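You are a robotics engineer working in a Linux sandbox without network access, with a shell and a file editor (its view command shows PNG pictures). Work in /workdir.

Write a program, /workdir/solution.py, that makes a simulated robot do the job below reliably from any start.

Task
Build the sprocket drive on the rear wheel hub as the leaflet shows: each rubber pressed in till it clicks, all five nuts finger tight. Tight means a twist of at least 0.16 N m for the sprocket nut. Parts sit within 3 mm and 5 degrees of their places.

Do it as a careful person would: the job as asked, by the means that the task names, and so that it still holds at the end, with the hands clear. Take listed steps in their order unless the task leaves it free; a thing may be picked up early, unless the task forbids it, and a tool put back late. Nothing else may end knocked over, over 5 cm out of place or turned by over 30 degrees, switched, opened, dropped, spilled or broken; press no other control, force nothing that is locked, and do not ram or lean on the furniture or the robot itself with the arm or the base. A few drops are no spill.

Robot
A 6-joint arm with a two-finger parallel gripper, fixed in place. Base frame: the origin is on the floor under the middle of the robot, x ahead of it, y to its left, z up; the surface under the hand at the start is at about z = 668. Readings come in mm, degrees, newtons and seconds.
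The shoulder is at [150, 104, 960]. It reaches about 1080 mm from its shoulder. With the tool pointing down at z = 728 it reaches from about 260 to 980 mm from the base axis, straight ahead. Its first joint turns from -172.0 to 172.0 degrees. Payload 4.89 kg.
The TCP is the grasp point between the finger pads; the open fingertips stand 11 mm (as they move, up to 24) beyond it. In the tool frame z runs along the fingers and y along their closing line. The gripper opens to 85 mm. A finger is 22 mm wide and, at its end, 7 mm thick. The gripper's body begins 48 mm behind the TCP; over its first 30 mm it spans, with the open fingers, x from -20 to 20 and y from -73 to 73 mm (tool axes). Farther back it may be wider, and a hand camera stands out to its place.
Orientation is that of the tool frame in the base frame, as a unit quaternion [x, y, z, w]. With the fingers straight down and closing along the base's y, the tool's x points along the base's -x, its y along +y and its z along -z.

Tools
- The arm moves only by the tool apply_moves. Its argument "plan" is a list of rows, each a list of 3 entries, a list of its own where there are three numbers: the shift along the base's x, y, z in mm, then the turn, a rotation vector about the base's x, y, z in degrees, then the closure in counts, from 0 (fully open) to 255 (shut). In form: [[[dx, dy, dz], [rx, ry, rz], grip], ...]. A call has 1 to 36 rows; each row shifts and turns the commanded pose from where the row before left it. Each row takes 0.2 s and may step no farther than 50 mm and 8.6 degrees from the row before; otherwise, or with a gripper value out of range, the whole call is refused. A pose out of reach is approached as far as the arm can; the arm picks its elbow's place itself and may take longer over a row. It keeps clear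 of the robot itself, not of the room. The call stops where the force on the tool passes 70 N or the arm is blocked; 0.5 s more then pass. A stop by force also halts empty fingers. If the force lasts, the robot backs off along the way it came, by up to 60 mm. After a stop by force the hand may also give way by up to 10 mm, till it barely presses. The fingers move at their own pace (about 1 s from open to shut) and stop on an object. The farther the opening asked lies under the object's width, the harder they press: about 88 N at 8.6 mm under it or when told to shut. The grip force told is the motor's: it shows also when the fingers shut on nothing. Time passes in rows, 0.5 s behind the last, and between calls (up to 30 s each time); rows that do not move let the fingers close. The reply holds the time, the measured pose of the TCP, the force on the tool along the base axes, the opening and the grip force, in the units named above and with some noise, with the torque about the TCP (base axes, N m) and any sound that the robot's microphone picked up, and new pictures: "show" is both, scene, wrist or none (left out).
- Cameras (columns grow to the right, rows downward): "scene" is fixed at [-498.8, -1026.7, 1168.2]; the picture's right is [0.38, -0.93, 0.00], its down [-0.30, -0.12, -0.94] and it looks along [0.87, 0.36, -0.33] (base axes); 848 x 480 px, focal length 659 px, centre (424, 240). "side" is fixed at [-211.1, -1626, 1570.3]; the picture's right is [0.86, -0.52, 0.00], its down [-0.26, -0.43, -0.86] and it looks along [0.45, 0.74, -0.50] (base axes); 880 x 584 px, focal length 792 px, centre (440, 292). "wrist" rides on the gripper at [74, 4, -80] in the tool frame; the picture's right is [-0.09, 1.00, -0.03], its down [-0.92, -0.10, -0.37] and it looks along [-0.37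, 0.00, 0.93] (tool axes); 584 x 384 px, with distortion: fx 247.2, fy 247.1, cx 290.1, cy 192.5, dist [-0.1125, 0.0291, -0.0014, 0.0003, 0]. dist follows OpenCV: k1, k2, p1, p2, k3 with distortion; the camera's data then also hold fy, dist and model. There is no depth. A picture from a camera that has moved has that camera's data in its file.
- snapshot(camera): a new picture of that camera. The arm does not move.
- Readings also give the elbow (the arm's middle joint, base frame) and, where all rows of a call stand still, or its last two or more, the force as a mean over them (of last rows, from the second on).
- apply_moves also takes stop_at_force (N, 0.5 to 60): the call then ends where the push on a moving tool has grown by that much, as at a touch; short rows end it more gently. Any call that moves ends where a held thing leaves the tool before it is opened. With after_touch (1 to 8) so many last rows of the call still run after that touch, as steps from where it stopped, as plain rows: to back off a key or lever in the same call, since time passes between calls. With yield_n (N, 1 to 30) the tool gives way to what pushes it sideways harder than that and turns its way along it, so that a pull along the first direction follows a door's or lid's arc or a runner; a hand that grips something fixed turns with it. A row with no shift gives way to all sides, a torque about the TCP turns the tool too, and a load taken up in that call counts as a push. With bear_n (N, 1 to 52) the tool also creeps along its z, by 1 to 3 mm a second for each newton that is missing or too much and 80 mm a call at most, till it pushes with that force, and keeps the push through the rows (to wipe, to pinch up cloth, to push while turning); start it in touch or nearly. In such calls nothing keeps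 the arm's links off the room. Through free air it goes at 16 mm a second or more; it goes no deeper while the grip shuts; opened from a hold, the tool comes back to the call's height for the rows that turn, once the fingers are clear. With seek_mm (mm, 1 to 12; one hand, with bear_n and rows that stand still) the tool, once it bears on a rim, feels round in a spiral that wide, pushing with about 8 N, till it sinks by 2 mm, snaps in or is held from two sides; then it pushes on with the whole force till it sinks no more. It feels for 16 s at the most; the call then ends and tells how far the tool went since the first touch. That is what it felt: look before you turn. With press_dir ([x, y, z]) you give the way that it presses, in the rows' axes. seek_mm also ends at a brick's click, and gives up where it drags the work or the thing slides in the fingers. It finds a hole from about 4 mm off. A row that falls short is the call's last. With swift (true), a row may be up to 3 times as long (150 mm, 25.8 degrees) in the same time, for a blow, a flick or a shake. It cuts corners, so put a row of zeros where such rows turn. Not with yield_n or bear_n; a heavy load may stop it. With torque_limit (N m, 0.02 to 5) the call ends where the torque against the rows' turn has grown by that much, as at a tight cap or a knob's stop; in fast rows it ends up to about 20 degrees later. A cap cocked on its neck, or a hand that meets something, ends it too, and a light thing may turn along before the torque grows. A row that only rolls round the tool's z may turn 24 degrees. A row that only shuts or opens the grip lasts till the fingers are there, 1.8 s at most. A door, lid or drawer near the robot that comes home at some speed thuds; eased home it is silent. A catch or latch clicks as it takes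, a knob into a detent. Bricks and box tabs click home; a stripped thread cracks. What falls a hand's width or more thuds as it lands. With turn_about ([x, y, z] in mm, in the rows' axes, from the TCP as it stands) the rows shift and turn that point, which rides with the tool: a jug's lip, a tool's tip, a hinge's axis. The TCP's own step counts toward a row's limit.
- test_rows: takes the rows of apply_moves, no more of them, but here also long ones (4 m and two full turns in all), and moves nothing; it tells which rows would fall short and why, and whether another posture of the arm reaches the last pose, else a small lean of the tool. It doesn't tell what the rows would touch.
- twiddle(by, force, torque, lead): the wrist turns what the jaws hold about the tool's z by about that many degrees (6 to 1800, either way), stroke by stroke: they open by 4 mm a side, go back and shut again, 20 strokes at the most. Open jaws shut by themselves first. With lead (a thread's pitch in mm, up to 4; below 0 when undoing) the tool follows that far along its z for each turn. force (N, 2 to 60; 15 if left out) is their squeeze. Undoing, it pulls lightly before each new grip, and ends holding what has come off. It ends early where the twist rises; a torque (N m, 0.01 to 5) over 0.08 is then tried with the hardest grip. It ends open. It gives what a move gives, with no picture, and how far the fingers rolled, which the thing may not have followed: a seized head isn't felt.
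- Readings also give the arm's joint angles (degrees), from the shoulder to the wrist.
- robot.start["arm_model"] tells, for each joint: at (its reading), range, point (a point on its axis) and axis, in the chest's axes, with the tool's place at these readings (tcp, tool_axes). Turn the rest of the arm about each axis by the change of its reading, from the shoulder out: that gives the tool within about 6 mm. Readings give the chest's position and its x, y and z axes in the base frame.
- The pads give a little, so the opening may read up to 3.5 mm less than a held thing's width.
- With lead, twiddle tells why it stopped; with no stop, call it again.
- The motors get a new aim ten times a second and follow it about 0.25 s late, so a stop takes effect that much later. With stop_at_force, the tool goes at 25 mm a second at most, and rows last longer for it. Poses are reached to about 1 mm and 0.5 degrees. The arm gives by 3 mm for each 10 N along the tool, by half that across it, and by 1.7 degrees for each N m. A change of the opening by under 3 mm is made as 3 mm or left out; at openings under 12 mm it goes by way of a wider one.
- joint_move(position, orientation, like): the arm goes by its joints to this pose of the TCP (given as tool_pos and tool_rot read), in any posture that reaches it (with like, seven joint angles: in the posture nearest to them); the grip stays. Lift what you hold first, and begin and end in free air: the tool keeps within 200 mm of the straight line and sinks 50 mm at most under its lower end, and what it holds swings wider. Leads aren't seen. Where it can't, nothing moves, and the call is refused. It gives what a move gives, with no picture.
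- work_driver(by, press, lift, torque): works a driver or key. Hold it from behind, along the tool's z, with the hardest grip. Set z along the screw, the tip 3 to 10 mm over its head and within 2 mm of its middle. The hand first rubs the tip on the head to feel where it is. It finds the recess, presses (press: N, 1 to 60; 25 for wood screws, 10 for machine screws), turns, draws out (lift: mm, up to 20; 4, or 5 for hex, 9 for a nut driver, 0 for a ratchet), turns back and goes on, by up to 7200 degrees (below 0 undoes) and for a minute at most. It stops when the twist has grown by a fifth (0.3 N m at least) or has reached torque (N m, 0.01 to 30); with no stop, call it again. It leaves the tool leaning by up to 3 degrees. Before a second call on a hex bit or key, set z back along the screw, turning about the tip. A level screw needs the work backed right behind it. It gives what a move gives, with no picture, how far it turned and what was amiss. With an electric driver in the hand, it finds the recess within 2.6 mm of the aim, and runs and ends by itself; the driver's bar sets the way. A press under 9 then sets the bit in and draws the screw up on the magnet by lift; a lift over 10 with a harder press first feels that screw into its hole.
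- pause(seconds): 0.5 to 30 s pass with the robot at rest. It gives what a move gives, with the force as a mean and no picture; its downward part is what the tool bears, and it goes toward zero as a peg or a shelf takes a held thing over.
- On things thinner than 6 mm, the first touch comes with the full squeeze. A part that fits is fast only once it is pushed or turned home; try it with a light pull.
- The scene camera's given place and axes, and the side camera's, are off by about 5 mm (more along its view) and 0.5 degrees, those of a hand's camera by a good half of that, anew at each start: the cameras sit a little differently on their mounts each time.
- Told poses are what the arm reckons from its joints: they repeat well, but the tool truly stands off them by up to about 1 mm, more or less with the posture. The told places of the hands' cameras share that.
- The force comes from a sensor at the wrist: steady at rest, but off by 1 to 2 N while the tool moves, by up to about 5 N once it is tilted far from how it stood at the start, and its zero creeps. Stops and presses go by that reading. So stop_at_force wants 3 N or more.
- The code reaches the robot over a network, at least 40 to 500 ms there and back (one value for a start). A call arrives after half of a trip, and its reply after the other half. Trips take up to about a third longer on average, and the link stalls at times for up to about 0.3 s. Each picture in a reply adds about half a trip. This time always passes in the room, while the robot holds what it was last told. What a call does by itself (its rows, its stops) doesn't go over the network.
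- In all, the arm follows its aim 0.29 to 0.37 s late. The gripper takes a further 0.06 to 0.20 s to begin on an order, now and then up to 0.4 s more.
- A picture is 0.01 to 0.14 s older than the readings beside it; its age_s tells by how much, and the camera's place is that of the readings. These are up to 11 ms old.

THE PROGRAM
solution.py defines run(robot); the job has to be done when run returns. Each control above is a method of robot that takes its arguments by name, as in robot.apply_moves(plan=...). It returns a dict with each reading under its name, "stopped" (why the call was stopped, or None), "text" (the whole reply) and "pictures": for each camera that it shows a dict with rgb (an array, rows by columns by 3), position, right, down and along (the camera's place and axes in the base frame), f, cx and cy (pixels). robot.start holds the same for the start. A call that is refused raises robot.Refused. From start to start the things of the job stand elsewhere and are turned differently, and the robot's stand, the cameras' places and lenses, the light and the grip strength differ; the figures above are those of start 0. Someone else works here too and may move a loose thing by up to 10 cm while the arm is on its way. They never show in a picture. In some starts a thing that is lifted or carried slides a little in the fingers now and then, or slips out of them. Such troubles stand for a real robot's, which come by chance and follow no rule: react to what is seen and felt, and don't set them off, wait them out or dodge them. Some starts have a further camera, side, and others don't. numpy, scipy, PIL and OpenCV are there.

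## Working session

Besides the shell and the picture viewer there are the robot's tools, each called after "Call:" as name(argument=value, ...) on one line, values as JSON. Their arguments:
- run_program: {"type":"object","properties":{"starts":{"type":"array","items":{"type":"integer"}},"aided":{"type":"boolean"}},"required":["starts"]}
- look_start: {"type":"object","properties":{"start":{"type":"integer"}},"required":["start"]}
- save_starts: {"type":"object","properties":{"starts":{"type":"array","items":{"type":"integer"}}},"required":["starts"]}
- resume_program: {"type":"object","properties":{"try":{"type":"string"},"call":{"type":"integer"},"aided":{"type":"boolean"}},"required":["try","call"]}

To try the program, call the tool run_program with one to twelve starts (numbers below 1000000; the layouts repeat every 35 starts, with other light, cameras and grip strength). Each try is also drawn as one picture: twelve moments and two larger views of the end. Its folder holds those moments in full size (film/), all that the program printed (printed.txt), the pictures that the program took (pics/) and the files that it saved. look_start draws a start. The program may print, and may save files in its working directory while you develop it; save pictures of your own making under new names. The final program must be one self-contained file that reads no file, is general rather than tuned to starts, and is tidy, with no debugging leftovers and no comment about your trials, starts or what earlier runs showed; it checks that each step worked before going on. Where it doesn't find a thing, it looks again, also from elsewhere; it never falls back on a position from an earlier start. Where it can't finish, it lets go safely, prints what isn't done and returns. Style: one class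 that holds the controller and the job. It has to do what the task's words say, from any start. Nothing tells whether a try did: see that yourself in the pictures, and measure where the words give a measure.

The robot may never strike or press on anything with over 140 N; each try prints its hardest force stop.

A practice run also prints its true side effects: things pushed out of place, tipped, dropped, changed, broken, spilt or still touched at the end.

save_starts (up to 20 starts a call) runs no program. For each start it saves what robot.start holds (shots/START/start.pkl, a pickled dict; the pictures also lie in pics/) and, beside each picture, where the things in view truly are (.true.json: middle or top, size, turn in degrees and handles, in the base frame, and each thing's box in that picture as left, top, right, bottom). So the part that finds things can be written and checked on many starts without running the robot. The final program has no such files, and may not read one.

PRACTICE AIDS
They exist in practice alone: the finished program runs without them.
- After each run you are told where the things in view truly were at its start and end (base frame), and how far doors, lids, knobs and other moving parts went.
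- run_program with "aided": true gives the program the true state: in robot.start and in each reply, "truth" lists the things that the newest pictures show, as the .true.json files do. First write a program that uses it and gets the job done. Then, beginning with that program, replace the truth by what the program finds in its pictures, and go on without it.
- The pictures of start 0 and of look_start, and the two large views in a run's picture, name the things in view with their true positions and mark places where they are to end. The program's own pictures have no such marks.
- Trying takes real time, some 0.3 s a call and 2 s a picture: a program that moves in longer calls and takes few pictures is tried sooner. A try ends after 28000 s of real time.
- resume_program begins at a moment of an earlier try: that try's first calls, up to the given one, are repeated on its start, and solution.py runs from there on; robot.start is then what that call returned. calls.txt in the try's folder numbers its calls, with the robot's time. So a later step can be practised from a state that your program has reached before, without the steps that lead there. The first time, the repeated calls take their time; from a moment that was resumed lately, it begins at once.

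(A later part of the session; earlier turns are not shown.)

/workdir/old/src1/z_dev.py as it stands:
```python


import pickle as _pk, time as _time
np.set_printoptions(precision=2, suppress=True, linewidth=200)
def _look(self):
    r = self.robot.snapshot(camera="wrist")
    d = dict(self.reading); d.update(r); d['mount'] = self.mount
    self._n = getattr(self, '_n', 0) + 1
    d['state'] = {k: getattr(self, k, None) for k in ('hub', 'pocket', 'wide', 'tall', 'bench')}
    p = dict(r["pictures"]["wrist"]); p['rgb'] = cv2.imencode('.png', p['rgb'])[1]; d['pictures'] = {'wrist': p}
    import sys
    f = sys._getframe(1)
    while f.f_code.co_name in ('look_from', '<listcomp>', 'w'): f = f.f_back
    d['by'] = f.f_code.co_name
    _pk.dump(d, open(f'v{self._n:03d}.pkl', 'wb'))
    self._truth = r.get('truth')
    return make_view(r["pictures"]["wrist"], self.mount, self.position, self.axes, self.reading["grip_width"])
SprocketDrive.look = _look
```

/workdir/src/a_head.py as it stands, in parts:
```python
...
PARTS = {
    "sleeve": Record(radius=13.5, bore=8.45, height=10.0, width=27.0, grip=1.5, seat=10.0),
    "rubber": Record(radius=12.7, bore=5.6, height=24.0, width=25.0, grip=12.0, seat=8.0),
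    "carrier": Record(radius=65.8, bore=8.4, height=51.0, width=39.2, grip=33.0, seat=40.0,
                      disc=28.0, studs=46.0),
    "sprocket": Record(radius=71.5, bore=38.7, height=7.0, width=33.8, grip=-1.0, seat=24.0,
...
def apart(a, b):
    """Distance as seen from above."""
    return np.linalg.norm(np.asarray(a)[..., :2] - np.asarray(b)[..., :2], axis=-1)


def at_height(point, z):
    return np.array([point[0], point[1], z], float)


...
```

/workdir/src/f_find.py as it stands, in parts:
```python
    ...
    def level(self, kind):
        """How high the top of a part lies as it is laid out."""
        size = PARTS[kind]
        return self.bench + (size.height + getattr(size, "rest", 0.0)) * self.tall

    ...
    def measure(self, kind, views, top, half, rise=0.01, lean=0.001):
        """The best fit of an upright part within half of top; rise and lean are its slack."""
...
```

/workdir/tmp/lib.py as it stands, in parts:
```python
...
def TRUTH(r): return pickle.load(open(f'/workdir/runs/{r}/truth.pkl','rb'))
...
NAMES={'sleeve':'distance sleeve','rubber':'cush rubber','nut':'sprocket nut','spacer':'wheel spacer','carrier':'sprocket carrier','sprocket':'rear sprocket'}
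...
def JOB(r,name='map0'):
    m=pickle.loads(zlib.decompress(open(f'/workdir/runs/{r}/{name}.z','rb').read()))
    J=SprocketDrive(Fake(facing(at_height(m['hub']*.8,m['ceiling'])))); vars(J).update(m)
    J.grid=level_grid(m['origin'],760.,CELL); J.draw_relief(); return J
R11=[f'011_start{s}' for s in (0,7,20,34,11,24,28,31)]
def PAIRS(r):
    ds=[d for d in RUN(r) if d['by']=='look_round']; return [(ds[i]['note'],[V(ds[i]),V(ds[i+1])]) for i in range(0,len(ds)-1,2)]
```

```bash
cd /workdir && cat src/f_find.py src/g_grasp.py src/h_job.py
```

```text
    # ------------------------------------------------------------ the hub and the bench

    def find_hub(self):
        """Sweeps over the bench at the start's height till the hub is seen from two places."""
        scene = self.robot.start["pictures"]["scene"]
        eye, along = np.array(scene["position"]), np.array(scene["along"])
        level = self.ceiling - 300.0
        aim = eye + along * (level - 100 - eye[2]) / along[2]
        for radius, offset in product((700, 500), (0, -25, 25, -50, 50, -75, 75, -100, 100)):
            angle = np.clip(bearing(aim - ARM.root) + offset, -120, 120)
            view = self.look_from(at_height(ARM.root + radius * heading(angle), self.ceiling))
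            score, centre, _, size = spot_hub(view, at_height(self.position, level), 350,
                                              1.035 ** np.arange(-14, 15))
            if score < 0.45:
                continue
            views, sights = [], []
            for side in (-90, 90):
                place = centre + 70 * heading(bearing(centre - ARM.root) + side)
                view = self.look_from(at_height(place, self.ceiling))
                score, point, pocket, seen = spot_hub(view, centre, 200, size * 1.02 ** np.arange(-3, 4))
                if score > 0.45:
                    views.append(view)
                    sights.append((view.position, point))
            if len(sights) == 2:
                self.hub, self.pocket = crossing(sights), pocket
                self.wide = seen * (view.position[2] - self.hub[2]) / (view.position[2] - level)
                return views
        raise RuntimeError("the hub was not found")

    def measure_hub(self, views):
        """Looks at the hub from all round: its pose and size, and the camera's own error."""
        above = self.hub + 120 * UP
        outward = bearing(self.hub - ARM.root)
        views = views + [self.look_from(above + 70 * heading(outward + side)) for side in (100, -100)]
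        views += [self.look_from(above, roll) for roll in (-135, -45, 45, 135)]
        guess = np.r_[self.hub, self.pocket, self.wide, 1.0, self.mount]
        slack = np.r_[9, 9, 9, 3, 0.05, 1e-4, 3, 3, 1e-4, 0.4, 0.4, 0.4]
        guess, _ = fit(hub_shape, guess, slack, views, (10, 8, 5, 3, 2), calibrate=True)
        guess[5], slack[5] = axle_scale(views, guess[:3], guess[4]), 0.02
        values, support = fit(hub_shape, guess, slack, views, (2, 1.5, 1.5), calibrate=True)
        if support < 0.5:
            raise RuntimeError("the hub could not be measured")
        self.hub, (self.pocket, self.wide, self.tall), self.mount = values[:3], values[3:6], values[6:]
        self.white = tint(colour_at(views, circle(self.hub, 60 * self.wide)[:, :3]))

    def touch(self, point, doubt):
        """Feels with the shut fingers for the surface near this point; gives its height."""
        self.opening = 0.0
        self.travel(facing(point + UP * (tip_length(0.0) + doubt + 10)))
        self.grip(0.0)
        if not self.feel(2 * doubt + 10, 4.0):
            raise RuntimeError("no surface was felt where the pictures show one")
        return self.position[2] - tip_length(0.0)

    def measure_workplace(self):
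        """Finds the hub by sight, and the heights of its axle and of the bench by touch."""
        self.measure_hub(self.find_hub())
        self.axle = self.hub + UP * AXLE.height * self.tall
        error = self.touch(self.axle, 15.0) - self.axle[2]
        self.hub, self.axle = self.hub + error * UP, self.axle + error * UP
        self.mount[2] -= error
        self.bench = self.hub[2] - HUB.face * self.tall
        self.grid = level_grid(at_height(self.hub, self.bench), 760.0, CELL)
        self.bare = np.zeros(self.grid.shape[:2], bool)
        self.towers = np.zeros(self.grid.shape[:2], np.float32)
        self.draw_relief()
        self.survey()
        self.bench = self.touch(self.free_spot(20.0, self.hub), 5.0)

    def survey(self, shift=0.0):
        """Looks over the whole bench from high up, maps it and notes where parts seem to lie."""
        self.opening = OPEN
        reach, outward = apart(self.hub, ARM.root), bearing(self.hub - ARM.root) + shift
        stops = [(reach + 60, a) for a in (0, 20, 40)] + [(460, a) for a in (55, 25, -5, -38)]
        stops.append((reach + 60, -23))
        views = [self.look_from(at_height(ARM.root + r * heading(outward + a), self.bench + 375))
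                 for r, a in stops]
        before_hub = (abs(apart(self.grid, self.hub) - 200) < 70) & (apart(self.grid, ARM.root) < reach)
        self.bench_tint = tint(colour_at(views, self.grid[before_hub][::7]))
        self.map_bench(views, self.hub, np.inf)
        self.towers[:] = 0
        self.hints = {kind: self.sightings(kind, views, 280) for kind in LARGE}
        self.loose = {kind: places[0] for kind, places in self.hints.items() if places}
        known = apart(self.grid, self.hub) < 1.5 * HUB.flange * self.wide
        for kind, place in self.loose.items():
            known |= apart(self.grid, place) < PARTS[kind].radius * self.wide + 10
        self.towers = tall_things(self.grid, self.bare, known)
        self.hints.update({kind: self.sightings(kind, views, 280) for kind in PARTS if kind not in LARGE})
        self.draw_relief()

    # ------------------------------------------------------------ finding parts

    def level(self, kind):
        """How high the top of a part lies as it is laid out."""
        size = PARTS[kind]
        return self.bench + (size.height + getattr(size, "rest", 0.0)) * self.tall

    def coloured(self, kind, views, top):
        size = PARTS[kind]
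        radius = size.bore + min(0.6 * (size.radius - size.bore), 6.0)
        return has_colour(kind, colour_at(views, circle(top, radius * self.wide)[:, :3]), self.white)

    def may_lie_at(self, kind, top):
        taken = [(self.hub, HUB.flange)]
        taken += [(place, PARTS[k].radius) for k, place in self.loose.items() if kind not in LARGE]
        return (all(apart(top, centre) > radius * self.wide for centre, radius in taken)
                and self.height_at(self.towers, top[None])[0] < 100)

    def sightings(self, kind, views, half):
        """The places on the bench at which the views seem to show such a part, likeliest first."""
        found = []
        for view in views:
            centre = at_height(view.position - 74 * view.tool_axes[:, 0], self.level(kind))
            found += [(score, top) for score, top, _ in spot_parts(view, kind, centre, half, self.wide, self.tall)
                      if score > 0.4 and self.may_lie_at(kind, top) and self.coloured(kind, [view], top)]

        def likelihood(top):
            scores = sorted(score for score, other in found if apart(top, other) < 2.5)
            return scores[-1] + 0.3 * sum(scores[-2:-1])

        places = []
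        for top in sorted((top for _, top in found), key=likelihood, reverse=True):
            if all(apart(top, place) > 15 for place in places):
                places.append(top)
        return places

    def look_round(self, place):
        """Two pictures of a place, from its left and from its right."""
        self.opening = OPEN
        first = np.copysign(85.0, self.reading["joint angles"][-1])
        return [self.look_from(place + 140 * UP, roll) for roll in (first, -first)]

    def measure(self, kind, views, top, half, rise=0.01, lean=0.001):
        """The best fit of an upright part within half of top; rise and lean are its slack."""
        def shape(values):
            return part_outline(kind, values, self.wide, self.tall)

        best = Record(kind=kind, top=top, angle=0.0, lean=np.zeros(2), quality=0.0)
        for view in views:
            spots = spot_parts(view, kind, top, half, self.wide, self.tall)
            for _, spot, angle in [s for s in spots if s[0] > 0.2 and apart(s[1], top) < half][:1]:
                values, _ = fit(shape, np.r_[spot, angle, 0, 0], [2, 2, rise, 5, lean, lean], views)
                outline, solids = shape(values)
                quality = min(agreement(views, ring, solids).mean() for ring in np.split(outline, [36]))
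                if quality > best.quality and self.coloured(kind, views, values[:3]):
                    best = Record(kind=kind, top=values[:3], angle=values[3], lean=values[4:], quality=quality)
        return best

    def likeness(self, part, views):
        """How much a fit looks like the part: clear edges, bare bench round it, no gear's teeth."""
        if part.kind in LARGE:
            return part.quality + 0.25
        radius = PARTS[part.kind].radius * self.wide
        rings = [circle(part.top, radius + gap, count=72) for gap in (2.5, 4.0, 6.0, 8.0)]
        teeth = max((agreement(views, ring) < -0.25).mean() for ring in rings)
        bare = self.height_at(self.bare.astype(np.float32), rings[-1][:, :3]).mean()
        return part.quality + 0.25 * bare - 2.0 * max(teeth - 0.1, 0.0)

    def recognise(self, kind, views, place):
        """The part of this kind that stands near place, if there is one."""
        for level in {self.level(kind), self.bench + PARTS[kind].height * self.tall}:
            part = self.measure(kind, views, at_height(place, level), 20.0, rise=2.0)
            if abs(part.top[2] - level) < 3.5 and self.likeness(part, views) > 0.75:
                part.top[2] = level
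                return part
        return None

    def locate(self, kind):
        """Follows up the hints till it has such a part before it; looks over the bench anew if not."""
        for shift in (0.0, 10.0, -10.0):
            if shift:
                self.survey(shift)
            hints, visited = self.hints[kind], []
            while hints and len(visited) < 10:
                place = hints.pop(0)
                if any(apart(place, other) < 15 for other in visited):
                    continue
                visited.append(place)
                views = self.look_round(place)
                self.map_bench(views, place, 130.0)
                part = self.recognise(kind, views, place)
                if part:
                    if kind in LARGE:
                        self.loose[kind] = part.top
                    return part
                self.draw_relief()
                hints[:0] = self.sightings(kind, views, 150)[:2]
        raise LookupError(f"no {kind} was found")

    # ------------------------------------------------------------ taking and putting down

    def grasp_pose(self, part, yaw, tilt):
        """The sprocket is taken by its wall between two holes, all else across its middle."""
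        size = PARTS[part.kind]
        low = part.top - UP * ((size.height - size.grip) * self.tall + 0.2 * abs(tilt))
        low[2] = max(low[2], self.bench + 1.0)
        if part.kind == "sprocket":
            side = 1 if abs(wrap(yaw + 90 - part.angle, 72)) > 18 else -1
            low = low + side * 54.5 * self.wide * heading(yaw + 90)
        return pinch_pose(low, (part.top[2] - low[2]) / 2, yaw, tilt, size.width * self.wide)

    def best_pose(self, poses, body, extra=lambda pose: 0.0, rise=45.0):
        """Of these poses, the one that is clearest of things and can be reached from above."""
        yaw = self.pose[3]
        poses = [pose for pose in poses if in_reach(pose) and in_reach(raised(pose, rise))]
        if not poses:
            raise RuntimeError("the place is out of reach")
        return min(poses, key=lambda p: self.crowding(p, body) + extra(p) + 0.01 * abs(p[3] - yaw))

    def plan_grasp(self, part, tilts):
        """The best pose in which to take a part; with one of these tilts if that can be done."""
        def awkwardness(pose):
            slant_of_view = abs(pose[4] + 27.0)
            return 0.4 * abs(pose[4]) + 35.0 * (pose[4] not in tilts) + max(slant_of_view - 50.0, 0.0)

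        first, step = {"carrier": (0, 36), "sprocket": (18, 36), "nut": (30, 60)}.get(part.kind, (0, 12))
        yaws = part.angle + first + np.arange(-360, 360, step)
        poses = [self.grasp_pose(part, yaw, tilt) for yaw in yaws for tilt in range(-45, 46, 5)]
        return self.best_pose(poses, hand_points(PARTS[part.kind].width * self.wide + 12), awkwardness)

    def hold(self, part):
        """Notes how a part, as just seen, sits in the hand."""
        size = PARTS[part.kind]
        foot = part.top - UP * size.height * self.tall
        underside = np.vstack([circle(foot, share * size.radius * self.wide, count=24)[:, :3]
                               for share in (0.1, 0.4, 0.7, 1.0)])
        self.held = Record(kind=part.kind, angle=part.angle - self.pose[3], tilt=self.pose[4],
                           top=(part.top - self.position) @ self.axes,
                           points=(underside - self.position) @ self.axes)

    def carrying(self, foot, yaw):
        """The pose that has the middle of the held part's underside at foot."""
        top = foot + UP * PARTS[self.held.kind].height * self.tall
        return np.r_[top - attitude(yaw, self.held.tilt) @ self.held.top, yaw, self.held.tilt]

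    def pick(self, part, tilts):
        """Comes over a part, looks whether it is still there, and grips it."""
        width = PARTS[part.kind].width * self.wide
        self.draw_relief(without=part)
        pose = self.plan_grasp(part, tilts)
        self.draw_relief()
        self.opening = width + 24
        self.travel(raised(pose, 45.0))
        part = self.measure(part.kind, [self.look()], part.top, 8.0)
        if part.quality < 0.45:
            raise RuntimeError(f"the {part.kind} is no longer where it was")
        pose = self.grasp_pose(part, *pose[3:])
        clear = part.top[2] + 4 - (pose[:3] + hand_points(width) @ attitude(*pose[3:]).T)[:, 2].min()
        self.opening = width + 12
        self.settle(raised(pose, clear))
        if self.feel(self.position[2] - pose[2], 5.0, pace=2.0):
            if self.position[2] > pose[2] + 2.5 + 0.2 * abs(pose[4]):
                raise RuntimeError(f"the fingers met something beside the {part.kind}")
            self.follow([raised(self.pose, 1.5)])
        self.grip(width - 12)
        if self.reading["finger_force"] < 8 or abs(self.reading["grip_width"] - width) > 5:
            self.grip(width + 12)
            raise RuntimeError(f"the fingers did not close on the {part.kind}")
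        part.top -= self.axes[:, 1] * ((pose[:3] - self.position) @ self.axes[:, 1])
        self.hold(part)
        self.held.tilt = pose[4]
        self.loose.pop(part.kind, None)
        self.draw_relief(without=part)

    def release(self):
        width, self.held = PARTS[self.held.kind].width * self.wide, None
        self.grip(width + 9)

    def put_down(self):
        """Stands the held part on a free spot within easy reach."""
        kind = self.held.kind
        spot = self.free_spot(PARTS[kind].radius * self.wide, self.position)
        poses = [self.carrying(spot + 8 * UP, yaw) for yaw in range(-300, 300, 15)]
        self.travel(self.best_pose(poses, self.body(self.reading["grip_width"] + 9)))
        self.feel(16.0, 5.0)
        self.release()
        self.hints[kind].insert(0, spot)
        self.bare &= apart(self.grid, spot) > PARTS[kind].radius * self.wide
        if kind in LARGE:
            self.loose[kind] = spot
        self.draw_relief()

    def take(self, kind, mouth, swing):
        """Takes a part so that the hand can bring it over mouth, and turn by swing each way there."""
        size = PARTS[kind]
        tips = mouth + UP * (size.grip * self.tall + HOVER + 4)
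        yaw = facing(tips)[3]
        least = next((tilt for tilt in range(0, 30, 5)
                      if all(in_reach(pinch_pose(tips, 5.0, yaw + by, tilt, size.width * self.wide))
                             for by in (-swing, swing))), 30)
        tilts = range(least or -20, 31, 5) if kind in LARGE else [least]
        for _ in range(3):
            part = self.locate(kind)
            self.hints[kind].insert(0, part.top)
            self.pick(part, tilts)
            self.hints[kind].pop(0)
            if self.held.tilt in tilts:
                return
            self.put_down()
        raise RuntimeError(f"no fitting grip on the {kind} was found")

    def look_at_held(self):
        """Measures anew how the part sits in the fingers."""
        tilt = self.held.tilt
        part = self.measure(self.held.kind, [self.look()], self.position + self.axes @ self.held.top, 8.0)
        if part.quality < 0.3:
            raise RuntimeError(f"the {part.kind} has shifted in the fingers")
        self.hold(part)
        self.held.tilt = tilt

    def insert(self, mouth, yaws, depth, angle=None):
        """Lowers the held part from mouth by depth. A large part is turned to match angle."""
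        def sunk():
            return self.carrying(mouth, yaw)[2] - self.position[2]

        poses = [self.carrying(mouth + HOVER * UP, yaw) for yaw in yaws]
        hover = self.best_pose(poses, hand_points(self.reading["grip_width"]), rise=0.0)
        self.travel(hover)
        yaw = hover[3]
        for _ in range(3):
            self.look_at_held()
            if angle is not None:
                yaw += wrap(angle - self.held.angle - yaw, 72)
            self.settle(self.carrying(mouth + 4 * UP, yaw))
            self.feel(depth + 8, 6.0, pace=2.0 if depth > 5 else 1.0)
            if sunk() > depth - min(6.0, 0.6 * depth):
                return
            self.follow([self.carrying(mouth + HOVER * UP, yaw)], pace=10.0)
        raise RuntimeError(f"the {self.held.kind} would not go into its place")

    # ------------------------------------------------------------ the leaflet's steps

    def seat(self, kind, place=None):
        """The middle of a part's top when it is home."""
        return at_height(self.hub if place is None else place, self.hub[2] + PARTS[kind].seat * self.tall)

    def slide_on(self, kind):
        """Puts the sleeve or the spacer on the axle."""
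        size = PARTS[kind]
        self.take(kind, self.axle, 20.0)
        self.insert(self.axle, range(-300, 300, 10), (AXLE.height - size.seat + size.height) * self.tall)
        self.release()

    def put_rubber(self, pocket):
        self.take("rubber", pocket, 40.0)
        across = bearing(pocket - self.hub) + np.add.outer([-360, -180, 0, 180, 360], [-20, 0, 20]).ravel()
        self.insert(pocket, across, (PARTS["rubber"].grip - 2) * self.tall)
        self.release()

    def press(self, point, most):
        """Presses with the fingertips on a point till it clicks; gives the height it is then at."""
        self.travel(self.lifted(self.pose, self.body(self.opening)))
        self.opening = 8.0
        yaws = bearing(point - self.hub) + np.arange(-360, 361, 180)
        poses = [pinch_pose(point + 8 * UP, 0.3, yaw, tilt, 8.0) for yaw in yaws for tilt in range(0, 30, 5)]
        pose = self.best_pose(poses, hand_points(8.0), lambda p: 50.0 * p[4], rise=10.0)
        self.travel(pose)
        self.settle(pose)
        self.feel(14.0, 5.0)
        for _ in range(8):
            lacking = most - self.reading["wrist_force"][2]
            if self.clicked or lacking < 3:
                break
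            self.send([(-UP * min(lacking, 12.0) / 9.0, np.zeros(3))] * 3 + [STILL])
        height = point[2] + 8 + self.position[2] - pose[2]
        self.feel(-12 - self.reading["wrist_force"][2] / 2, 60.0, pace=5.0)
        return height

    def press_rubber(self, pocket):
        self.clicked = False
        top = self.seat("rubber", pocket)
        self.press(top, 58.0)

    def put_carrier(self):
        size = PARTS["carrier"]
        mouth = self.axle - UP * 18.0 * self.tall
        self.take("carrier", self.axle, 40.0)
        angle = self.pocket + 36
        yaws = wrap(angle - self.held.angle, 72) + np.arange(-288, 289, 72)
        self.insert(mouth, yaws, mouth[2] - self.hub[2] - (size.seat - size.height) * self.tall, angle)
        self.release()
        self.stack = STUDS.height + 2
        self.draw_relief()

    def find_studs(self):
        top = self.seat("carrier")
        self.carrier = self.measure("carrier", self.look_round(top - 50 * UP), top, 5.0, rise=2.0, lean=1.0)
        tips = at_height(self.carrier.top, self.hub[2] + STUDS.height * self.tall)
        return tips

    def put_sprocket(self, tips):
        size = PARTS["sprocket"]
        self.take("sprocket", tips, 40.0)
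        yaws = wrap(self.carrier.angle - self.held.angle, 72) + np.arange(-288, 289, 72)
        self.insert(tips, yaws, (STUDS.height - size.seat + size.height) * self.tall - 0.2 * abs(self.held.tilt), self.carrier.angle)
        self.release()

    def put_nut(self, stud):
        size = PARTS["nut"]
        width, pitch = size.width * self.wide, 1.5 * self.tall
        self.take("nut", stud, 75.0)
        yaws = [yaw for yaw in np.arange(-300, 300, 2) if in_reach(self.carrying(stud + HOVER * UP, yaw))]
        stroke = 60 * int((yaws[-1] - yaws[0] - 4) / 60)
        first = (yaws[-1] + yaws[0] + stroke) / 2
        self.insert(stud, [first], 2.0)
        held, turned = self.held, 0.0
        start = stud + UP * (self.position[2] - self.carrying(stud, first)[2] - 1.0)

        def at(yaw, turned):
            top = start + UP * (size.height * self.tall - pitch * turned / 360)
            return np.r_[top - attitude(yaw, held.tilt) @ held.top, yaw, held.tilt]

        while turned < 3000:
            rate = 8.0 if held.tilt or turned + stroke > 1900 else 22.0
            way = np.linspace(0, stroke, int(stroke / (rate - 0.6)) + 2)[1:]
            tight = self.follow([at(first - by, turned + by) for by in way], rate=rate, torque_limit=0.12)
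            if tight:
                break
            turned += stroke
            self.release()
            self.follow([at(first - stroke + by, turned) for by in way], rate=rate)
            self.grip(width - 12)
            self.held = held
        self.after_tight()
        self.release()

    def work(self):
        self.measure_workplace()
        pockets = five(self.hub, HUB.pitch * self.wide, self.pocket)
        self.attempt(self.slide_on, "sleeve")
        for pocket in pockets:
            self.attempt(self.put_rubber, pocket)
            self.attempt(self.press_rubber, pocket)
        self.attempt(self.put_carrier)
        tips = self.find_studs()
        self.attempt(self.put_sprocket, tips)
        for stud in five(tips, STUDS.pitch * self.wide, self.carrier.angle)[[0, 2, 4, 1, 3]]:
            self.attempt(self.put_nut, stud)
        self.attempt(self.slide_on, "spacer")

    def attempt(self, step, *arguments):
        for _ in range(4):
            try:
                if self.held:
                    self.put_down()
                return step(*arguments)
            except RuntimeError as trouble:
                print(f"{trouble}; trying again")
        raise LookupError("gave up")


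def run(robot):
    SprocketDrive(robot).work()
```

```bash
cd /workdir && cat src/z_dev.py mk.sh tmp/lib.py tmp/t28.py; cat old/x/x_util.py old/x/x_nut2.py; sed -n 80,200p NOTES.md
```

```text
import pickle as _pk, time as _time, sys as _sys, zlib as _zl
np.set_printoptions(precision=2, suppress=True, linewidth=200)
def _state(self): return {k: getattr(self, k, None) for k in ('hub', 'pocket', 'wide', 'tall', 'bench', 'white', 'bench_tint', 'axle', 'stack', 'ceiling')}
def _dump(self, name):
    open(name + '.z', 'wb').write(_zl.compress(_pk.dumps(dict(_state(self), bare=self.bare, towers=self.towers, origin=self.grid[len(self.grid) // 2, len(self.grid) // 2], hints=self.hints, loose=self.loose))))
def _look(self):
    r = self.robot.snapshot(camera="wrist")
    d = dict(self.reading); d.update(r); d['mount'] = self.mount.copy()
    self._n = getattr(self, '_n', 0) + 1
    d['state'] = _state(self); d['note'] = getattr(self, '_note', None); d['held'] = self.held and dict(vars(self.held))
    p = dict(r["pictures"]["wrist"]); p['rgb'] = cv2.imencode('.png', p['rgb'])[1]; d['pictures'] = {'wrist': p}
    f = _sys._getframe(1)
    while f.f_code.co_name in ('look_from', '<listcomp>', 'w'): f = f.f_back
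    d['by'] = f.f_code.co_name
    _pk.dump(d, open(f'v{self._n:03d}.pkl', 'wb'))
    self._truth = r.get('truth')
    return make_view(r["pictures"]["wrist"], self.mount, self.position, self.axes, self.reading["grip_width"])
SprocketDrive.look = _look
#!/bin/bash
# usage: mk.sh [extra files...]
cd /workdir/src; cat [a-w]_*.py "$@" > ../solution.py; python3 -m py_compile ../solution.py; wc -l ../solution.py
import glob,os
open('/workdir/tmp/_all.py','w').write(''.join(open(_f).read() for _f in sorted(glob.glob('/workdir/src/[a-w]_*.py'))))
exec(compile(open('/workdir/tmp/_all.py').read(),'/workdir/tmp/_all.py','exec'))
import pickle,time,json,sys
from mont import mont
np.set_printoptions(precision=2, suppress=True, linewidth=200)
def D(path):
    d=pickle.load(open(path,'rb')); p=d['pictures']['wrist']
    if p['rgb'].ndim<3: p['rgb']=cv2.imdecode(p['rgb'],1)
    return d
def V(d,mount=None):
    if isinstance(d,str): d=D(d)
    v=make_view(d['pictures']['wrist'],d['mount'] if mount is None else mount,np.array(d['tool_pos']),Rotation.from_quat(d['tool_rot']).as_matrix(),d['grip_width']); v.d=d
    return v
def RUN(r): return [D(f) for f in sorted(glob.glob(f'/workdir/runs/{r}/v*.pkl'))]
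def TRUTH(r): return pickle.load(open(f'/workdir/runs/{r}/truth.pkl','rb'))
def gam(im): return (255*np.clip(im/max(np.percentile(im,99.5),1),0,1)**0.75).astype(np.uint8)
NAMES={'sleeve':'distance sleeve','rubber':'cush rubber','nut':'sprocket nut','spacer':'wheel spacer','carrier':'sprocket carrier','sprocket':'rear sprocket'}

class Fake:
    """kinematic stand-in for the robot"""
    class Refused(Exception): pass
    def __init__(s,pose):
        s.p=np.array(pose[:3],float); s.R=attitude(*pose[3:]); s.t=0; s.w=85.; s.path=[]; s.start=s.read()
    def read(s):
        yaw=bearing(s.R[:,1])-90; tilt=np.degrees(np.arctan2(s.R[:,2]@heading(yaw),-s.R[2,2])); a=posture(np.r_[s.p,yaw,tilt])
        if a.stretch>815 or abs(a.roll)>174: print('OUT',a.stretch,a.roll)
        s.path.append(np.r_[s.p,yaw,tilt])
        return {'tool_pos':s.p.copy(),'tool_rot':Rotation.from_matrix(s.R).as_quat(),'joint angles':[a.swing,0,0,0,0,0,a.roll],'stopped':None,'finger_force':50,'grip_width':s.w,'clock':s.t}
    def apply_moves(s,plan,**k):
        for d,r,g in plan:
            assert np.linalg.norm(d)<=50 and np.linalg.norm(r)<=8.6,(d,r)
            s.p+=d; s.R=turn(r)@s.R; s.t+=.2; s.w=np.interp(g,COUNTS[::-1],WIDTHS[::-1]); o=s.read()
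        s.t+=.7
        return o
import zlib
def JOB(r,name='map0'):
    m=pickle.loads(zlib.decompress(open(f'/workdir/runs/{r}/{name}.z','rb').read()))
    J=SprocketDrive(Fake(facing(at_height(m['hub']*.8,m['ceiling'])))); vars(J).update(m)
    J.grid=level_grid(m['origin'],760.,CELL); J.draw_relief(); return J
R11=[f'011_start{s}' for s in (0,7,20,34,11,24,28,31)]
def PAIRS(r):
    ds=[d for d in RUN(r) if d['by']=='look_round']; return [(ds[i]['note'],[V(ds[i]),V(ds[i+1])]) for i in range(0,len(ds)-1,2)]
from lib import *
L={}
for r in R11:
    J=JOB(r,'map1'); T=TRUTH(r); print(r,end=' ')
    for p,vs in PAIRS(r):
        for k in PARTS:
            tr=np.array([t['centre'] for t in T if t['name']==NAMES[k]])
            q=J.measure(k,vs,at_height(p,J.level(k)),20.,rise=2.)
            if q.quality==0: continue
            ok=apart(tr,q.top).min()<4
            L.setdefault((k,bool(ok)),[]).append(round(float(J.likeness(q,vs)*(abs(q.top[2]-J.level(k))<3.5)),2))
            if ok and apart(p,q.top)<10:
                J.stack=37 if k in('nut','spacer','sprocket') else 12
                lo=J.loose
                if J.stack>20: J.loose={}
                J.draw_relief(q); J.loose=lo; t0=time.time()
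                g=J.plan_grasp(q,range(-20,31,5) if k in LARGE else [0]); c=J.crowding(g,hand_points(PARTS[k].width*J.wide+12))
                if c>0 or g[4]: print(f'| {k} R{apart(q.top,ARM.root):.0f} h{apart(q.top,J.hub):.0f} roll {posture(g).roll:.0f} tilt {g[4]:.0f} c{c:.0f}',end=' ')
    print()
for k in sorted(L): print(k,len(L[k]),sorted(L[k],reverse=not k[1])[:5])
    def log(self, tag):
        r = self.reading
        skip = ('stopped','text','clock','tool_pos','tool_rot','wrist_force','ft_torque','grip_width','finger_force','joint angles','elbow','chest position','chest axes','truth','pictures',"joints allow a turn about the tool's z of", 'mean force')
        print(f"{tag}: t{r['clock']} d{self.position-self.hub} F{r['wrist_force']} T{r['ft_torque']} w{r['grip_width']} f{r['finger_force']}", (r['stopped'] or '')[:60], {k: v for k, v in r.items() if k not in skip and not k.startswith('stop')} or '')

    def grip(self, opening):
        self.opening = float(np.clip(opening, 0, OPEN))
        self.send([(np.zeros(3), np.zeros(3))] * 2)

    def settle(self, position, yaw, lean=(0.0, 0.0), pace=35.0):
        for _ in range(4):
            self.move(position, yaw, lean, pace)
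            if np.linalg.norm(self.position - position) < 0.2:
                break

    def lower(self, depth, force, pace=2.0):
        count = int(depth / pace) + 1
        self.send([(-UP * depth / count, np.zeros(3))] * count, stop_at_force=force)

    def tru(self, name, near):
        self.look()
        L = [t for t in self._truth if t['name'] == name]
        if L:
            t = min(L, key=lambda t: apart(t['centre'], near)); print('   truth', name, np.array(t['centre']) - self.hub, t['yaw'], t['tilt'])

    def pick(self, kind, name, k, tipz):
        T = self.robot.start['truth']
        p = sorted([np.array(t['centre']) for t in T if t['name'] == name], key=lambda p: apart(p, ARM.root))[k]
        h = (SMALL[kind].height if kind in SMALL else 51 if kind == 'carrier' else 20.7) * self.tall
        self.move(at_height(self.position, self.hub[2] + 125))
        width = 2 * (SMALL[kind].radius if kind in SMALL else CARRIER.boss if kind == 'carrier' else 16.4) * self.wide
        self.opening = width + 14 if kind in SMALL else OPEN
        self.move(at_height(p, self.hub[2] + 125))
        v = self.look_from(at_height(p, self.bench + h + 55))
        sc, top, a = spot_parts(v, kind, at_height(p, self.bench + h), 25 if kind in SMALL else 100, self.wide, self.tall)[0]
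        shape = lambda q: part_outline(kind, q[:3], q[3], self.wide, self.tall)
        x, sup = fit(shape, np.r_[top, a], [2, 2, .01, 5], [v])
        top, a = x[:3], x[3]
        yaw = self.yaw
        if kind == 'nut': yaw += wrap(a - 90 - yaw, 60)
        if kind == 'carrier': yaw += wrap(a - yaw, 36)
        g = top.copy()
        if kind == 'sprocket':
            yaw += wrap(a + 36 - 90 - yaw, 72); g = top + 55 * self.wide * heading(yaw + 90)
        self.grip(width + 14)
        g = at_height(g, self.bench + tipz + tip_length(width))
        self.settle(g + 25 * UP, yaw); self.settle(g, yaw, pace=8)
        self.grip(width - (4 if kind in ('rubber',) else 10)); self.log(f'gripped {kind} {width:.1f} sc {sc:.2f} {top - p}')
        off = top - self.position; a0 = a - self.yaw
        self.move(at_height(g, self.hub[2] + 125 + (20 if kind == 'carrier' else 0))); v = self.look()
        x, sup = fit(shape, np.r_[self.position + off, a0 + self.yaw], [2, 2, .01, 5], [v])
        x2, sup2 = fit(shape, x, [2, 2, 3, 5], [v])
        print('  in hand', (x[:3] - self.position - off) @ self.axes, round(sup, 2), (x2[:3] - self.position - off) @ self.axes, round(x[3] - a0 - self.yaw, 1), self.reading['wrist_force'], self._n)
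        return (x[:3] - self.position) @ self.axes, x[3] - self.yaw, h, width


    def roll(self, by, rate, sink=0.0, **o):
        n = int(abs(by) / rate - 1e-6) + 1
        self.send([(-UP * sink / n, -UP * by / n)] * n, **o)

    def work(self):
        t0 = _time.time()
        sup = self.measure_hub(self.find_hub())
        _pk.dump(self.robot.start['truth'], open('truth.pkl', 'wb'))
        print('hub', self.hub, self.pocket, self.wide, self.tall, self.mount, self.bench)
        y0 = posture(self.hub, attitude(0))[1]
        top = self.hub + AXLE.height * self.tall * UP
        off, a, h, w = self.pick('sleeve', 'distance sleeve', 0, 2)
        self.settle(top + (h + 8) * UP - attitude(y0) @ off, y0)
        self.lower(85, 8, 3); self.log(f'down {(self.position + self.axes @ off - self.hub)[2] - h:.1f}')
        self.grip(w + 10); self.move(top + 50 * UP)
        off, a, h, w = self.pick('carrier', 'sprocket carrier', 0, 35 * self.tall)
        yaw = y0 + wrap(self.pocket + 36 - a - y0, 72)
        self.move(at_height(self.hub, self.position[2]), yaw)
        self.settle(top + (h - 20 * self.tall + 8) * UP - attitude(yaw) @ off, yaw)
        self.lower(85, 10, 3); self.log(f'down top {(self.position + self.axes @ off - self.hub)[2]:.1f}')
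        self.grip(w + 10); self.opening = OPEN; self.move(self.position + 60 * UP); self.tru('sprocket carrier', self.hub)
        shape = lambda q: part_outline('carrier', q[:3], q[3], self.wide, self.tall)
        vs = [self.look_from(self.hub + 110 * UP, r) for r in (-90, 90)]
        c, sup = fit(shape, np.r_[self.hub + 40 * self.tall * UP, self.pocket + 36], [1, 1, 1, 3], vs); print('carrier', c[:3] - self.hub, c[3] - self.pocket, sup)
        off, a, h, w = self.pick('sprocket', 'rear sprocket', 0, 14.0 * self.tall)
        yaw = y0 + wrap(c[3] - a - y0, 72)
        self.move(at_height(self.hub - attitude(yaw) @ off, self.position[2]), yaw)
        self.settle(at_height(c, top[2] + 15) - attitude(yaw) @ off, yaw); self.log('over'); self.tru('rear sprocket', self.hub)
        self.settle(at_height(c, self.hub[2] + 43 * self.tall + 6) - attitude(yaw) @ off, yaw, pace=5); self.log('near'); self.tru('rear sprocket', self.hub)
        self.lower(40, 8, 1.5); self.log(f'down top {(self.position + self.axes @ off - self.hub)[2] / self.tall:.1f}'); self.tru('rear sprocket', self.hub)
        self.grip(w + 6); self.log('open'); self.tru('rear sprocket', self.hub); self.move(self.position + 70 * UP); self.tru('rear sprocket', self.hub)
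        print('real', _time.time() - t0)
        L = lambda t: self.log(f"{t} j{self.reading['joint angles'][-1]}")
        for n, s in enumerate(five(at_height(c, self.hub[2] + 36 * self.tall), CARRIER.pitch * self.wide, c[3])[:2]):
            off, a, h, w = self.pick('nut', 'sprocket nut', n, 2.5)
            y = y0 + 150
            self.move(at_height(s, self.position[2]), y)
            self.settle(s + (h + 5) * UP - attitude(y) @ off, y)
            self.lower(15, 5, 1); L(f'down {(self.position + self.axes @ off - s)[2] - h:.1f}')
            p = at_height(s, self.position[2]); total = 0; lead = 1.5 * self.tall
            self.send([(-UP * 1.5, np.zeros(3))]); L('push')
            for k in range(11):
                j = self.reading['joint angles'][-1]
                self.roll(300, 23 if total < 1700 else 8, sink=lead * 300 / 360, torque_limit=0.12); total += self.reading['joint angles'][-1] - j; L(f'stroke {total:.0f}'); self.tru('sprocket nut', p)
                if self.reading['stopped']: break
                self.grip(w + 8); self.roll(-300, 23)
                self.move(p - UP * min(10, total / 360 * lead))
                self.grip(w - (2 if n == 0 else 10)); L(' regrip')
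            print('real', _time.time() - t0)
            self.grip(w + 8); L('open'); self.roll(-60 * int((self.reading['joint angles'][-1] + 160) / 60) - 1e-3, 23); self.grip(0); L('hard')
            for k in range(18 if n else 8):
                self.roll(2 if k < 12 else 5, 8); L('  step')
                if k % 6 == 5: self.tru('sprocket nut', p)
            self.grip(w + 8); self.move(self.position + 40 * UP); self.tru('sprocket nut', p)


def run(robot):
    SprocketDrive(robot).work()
```

View /workdir/start0/pics/000_wrist.png

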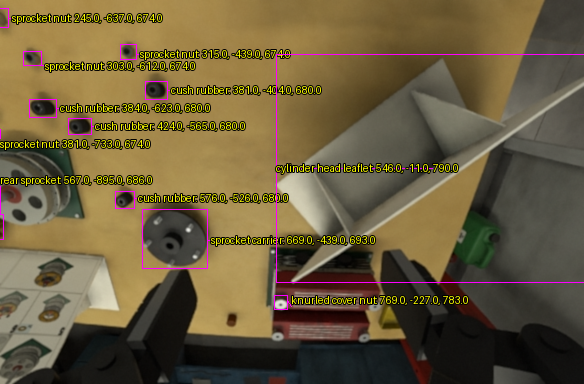

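```bash
cd /workdir/tmp && cat > t29.py <<'EOF'
from lib import *
# cache recognised parts for planner tests
out={}
for r in R11:
    J=JOB(r,'map1'); T=TRUTH(r); L=[]
    for p,vs in PAIRS(r):
        for k in PARTS:
            tr=np.array([t['centre'] for t in T if t['name']==NAMES[k]])
            if apart(tr,p).min()>10: continue
            q=J.measure(k,vs,at_height(p,J.level(k)),20.,rise=2.)
            if q.quality>0 and apart(tr,q.top).min()<4:
                print(r,k,round(q.top[2]-J.level(k),1),end='; ')
                q.top[2]=J.level(k); L.append(q)
    out[r]=L; print()
pickle.dump(out,open('parts.pkl','wb'))
EOF
time python3 t29.py | sed 's/011_start[0-9]* //2g'; cat mont.py
```

```text
011_start0 rubber -1.4; rubber -1.2; nut -0.4; nut -0.9; sleeve -0.4; rubber -1.9; nut -1.2; sprocket 0.2; nut -1.0; spacer -0.9; nut -1.0; rubber -1.3; rubber -1.3; carrier -0.2; 
011_start7 nut 0.5; nut -0.1; rubber -0.4; nut -0.0; spacer 0.5; rubber 0.5; rubber 0.0; nut 0.7; carrier 0.4; rubber 0.0; nut 0.1; sprocket -0.2; rubber -0.2; sleeve 0.2; 
011_start20 nut -0.9; nut -0.8; rubber -1.3; rubber -0.8; rubber -1.0; nut -0.9; spacer -0.6; nut -0.6; sprocket 0.2; sleeve -0.9; carrier -0.6; rubber -0.9; rubber -1.1; 
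011_start34 rubber -0.9; nut -0.6; rubber -0.9; nut -0.3; nut -0.1; rubber -1.2; sleeve -0.4; nut -0.0; nut -0.7; rubber -1.2; sprocket -0.9; carrier 0.0; spacer -0.6; rubber -2.8; 
011_start11 nut 0.4; spacer -0.5; rubber -0.6; rubber -0.7; nut 0.6; nut -0.6; sleeve -0.1; rubber -0.4; nut -0.3; rubber -1.0; nut -0.0; sprocket -1.4; carrier 0.9; rubber -0.3; 
011_start24 nut -0.2; nut -0.6; rubber -1.0; rubber -1.0; rubber -0.5; carrier 0.1; nut -0.6; sprocket 0.6; nut -0.3; sleeve -0.6; nut -0.4; spacer -0.5; rubber -0.6; 
011_start28 nut -1.2; rubber -1.2; spacer -1.1; rubber -1.1; rubber -1.5; rubber -0.9; carrier -0.3; nut -0.1; nut -0.7; nut -0.8; nut -1.1; sleeve -0.4; sprocket 0.3; 
011_start31 nut 0.4; rubber 0.2; sleeve -0.0; nut 0.3; rubber -0.6; rubber -0.2; rubber -0.2; rubber 0.2; spacer 0.2; carrier 0.5; nut -0.2; nut 0.0; sprocket 0.0; nut 0.5; 
import pickle, numpy as np, cv2, sys
def mont(ims, cols, path, s=1):
    h=max(i.shape[0] for i in ims); w=max(i.shape[1] for i in ims)
    rows=(len(ims)+cols-1)//cols
    M=np.zeros((rows*h,cols*w,3),np.uint8)
    for k,i in enumerate(ims):
        if i.ndim==2: i=np.dstack([i]*3)
        M[k//cols*h:k//cols*h+i.shape[0],k%cols*w:k%cols*w+i.shape[1]]=i
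    if s!=1: M=cv2.resize(M,None,fx=s,fy=s,interpolation=cv2.INTER_AREA if s<1 else cv2.INTER_CUBIC)
    cv2.imwrite(path,M[...,::-1])
if __name__=='__main__':
    for g in range(6):
        ims=[]
        for s in range(g*6,g*6+6):
            d=pickle.load(open(f'shots/{s}/start.pkl','rb'))
            im=d['pictures']['scene']['rgb'].copy()
            cv2.putText(im,str(s),(10,30),0,1,(255,255,0),2)
            ims.append(im)
        mont(ims,2,f'tmp/scenes{g}.png')
real	0m21.380s
user	0m20.552s
sys	0m0.598s
```

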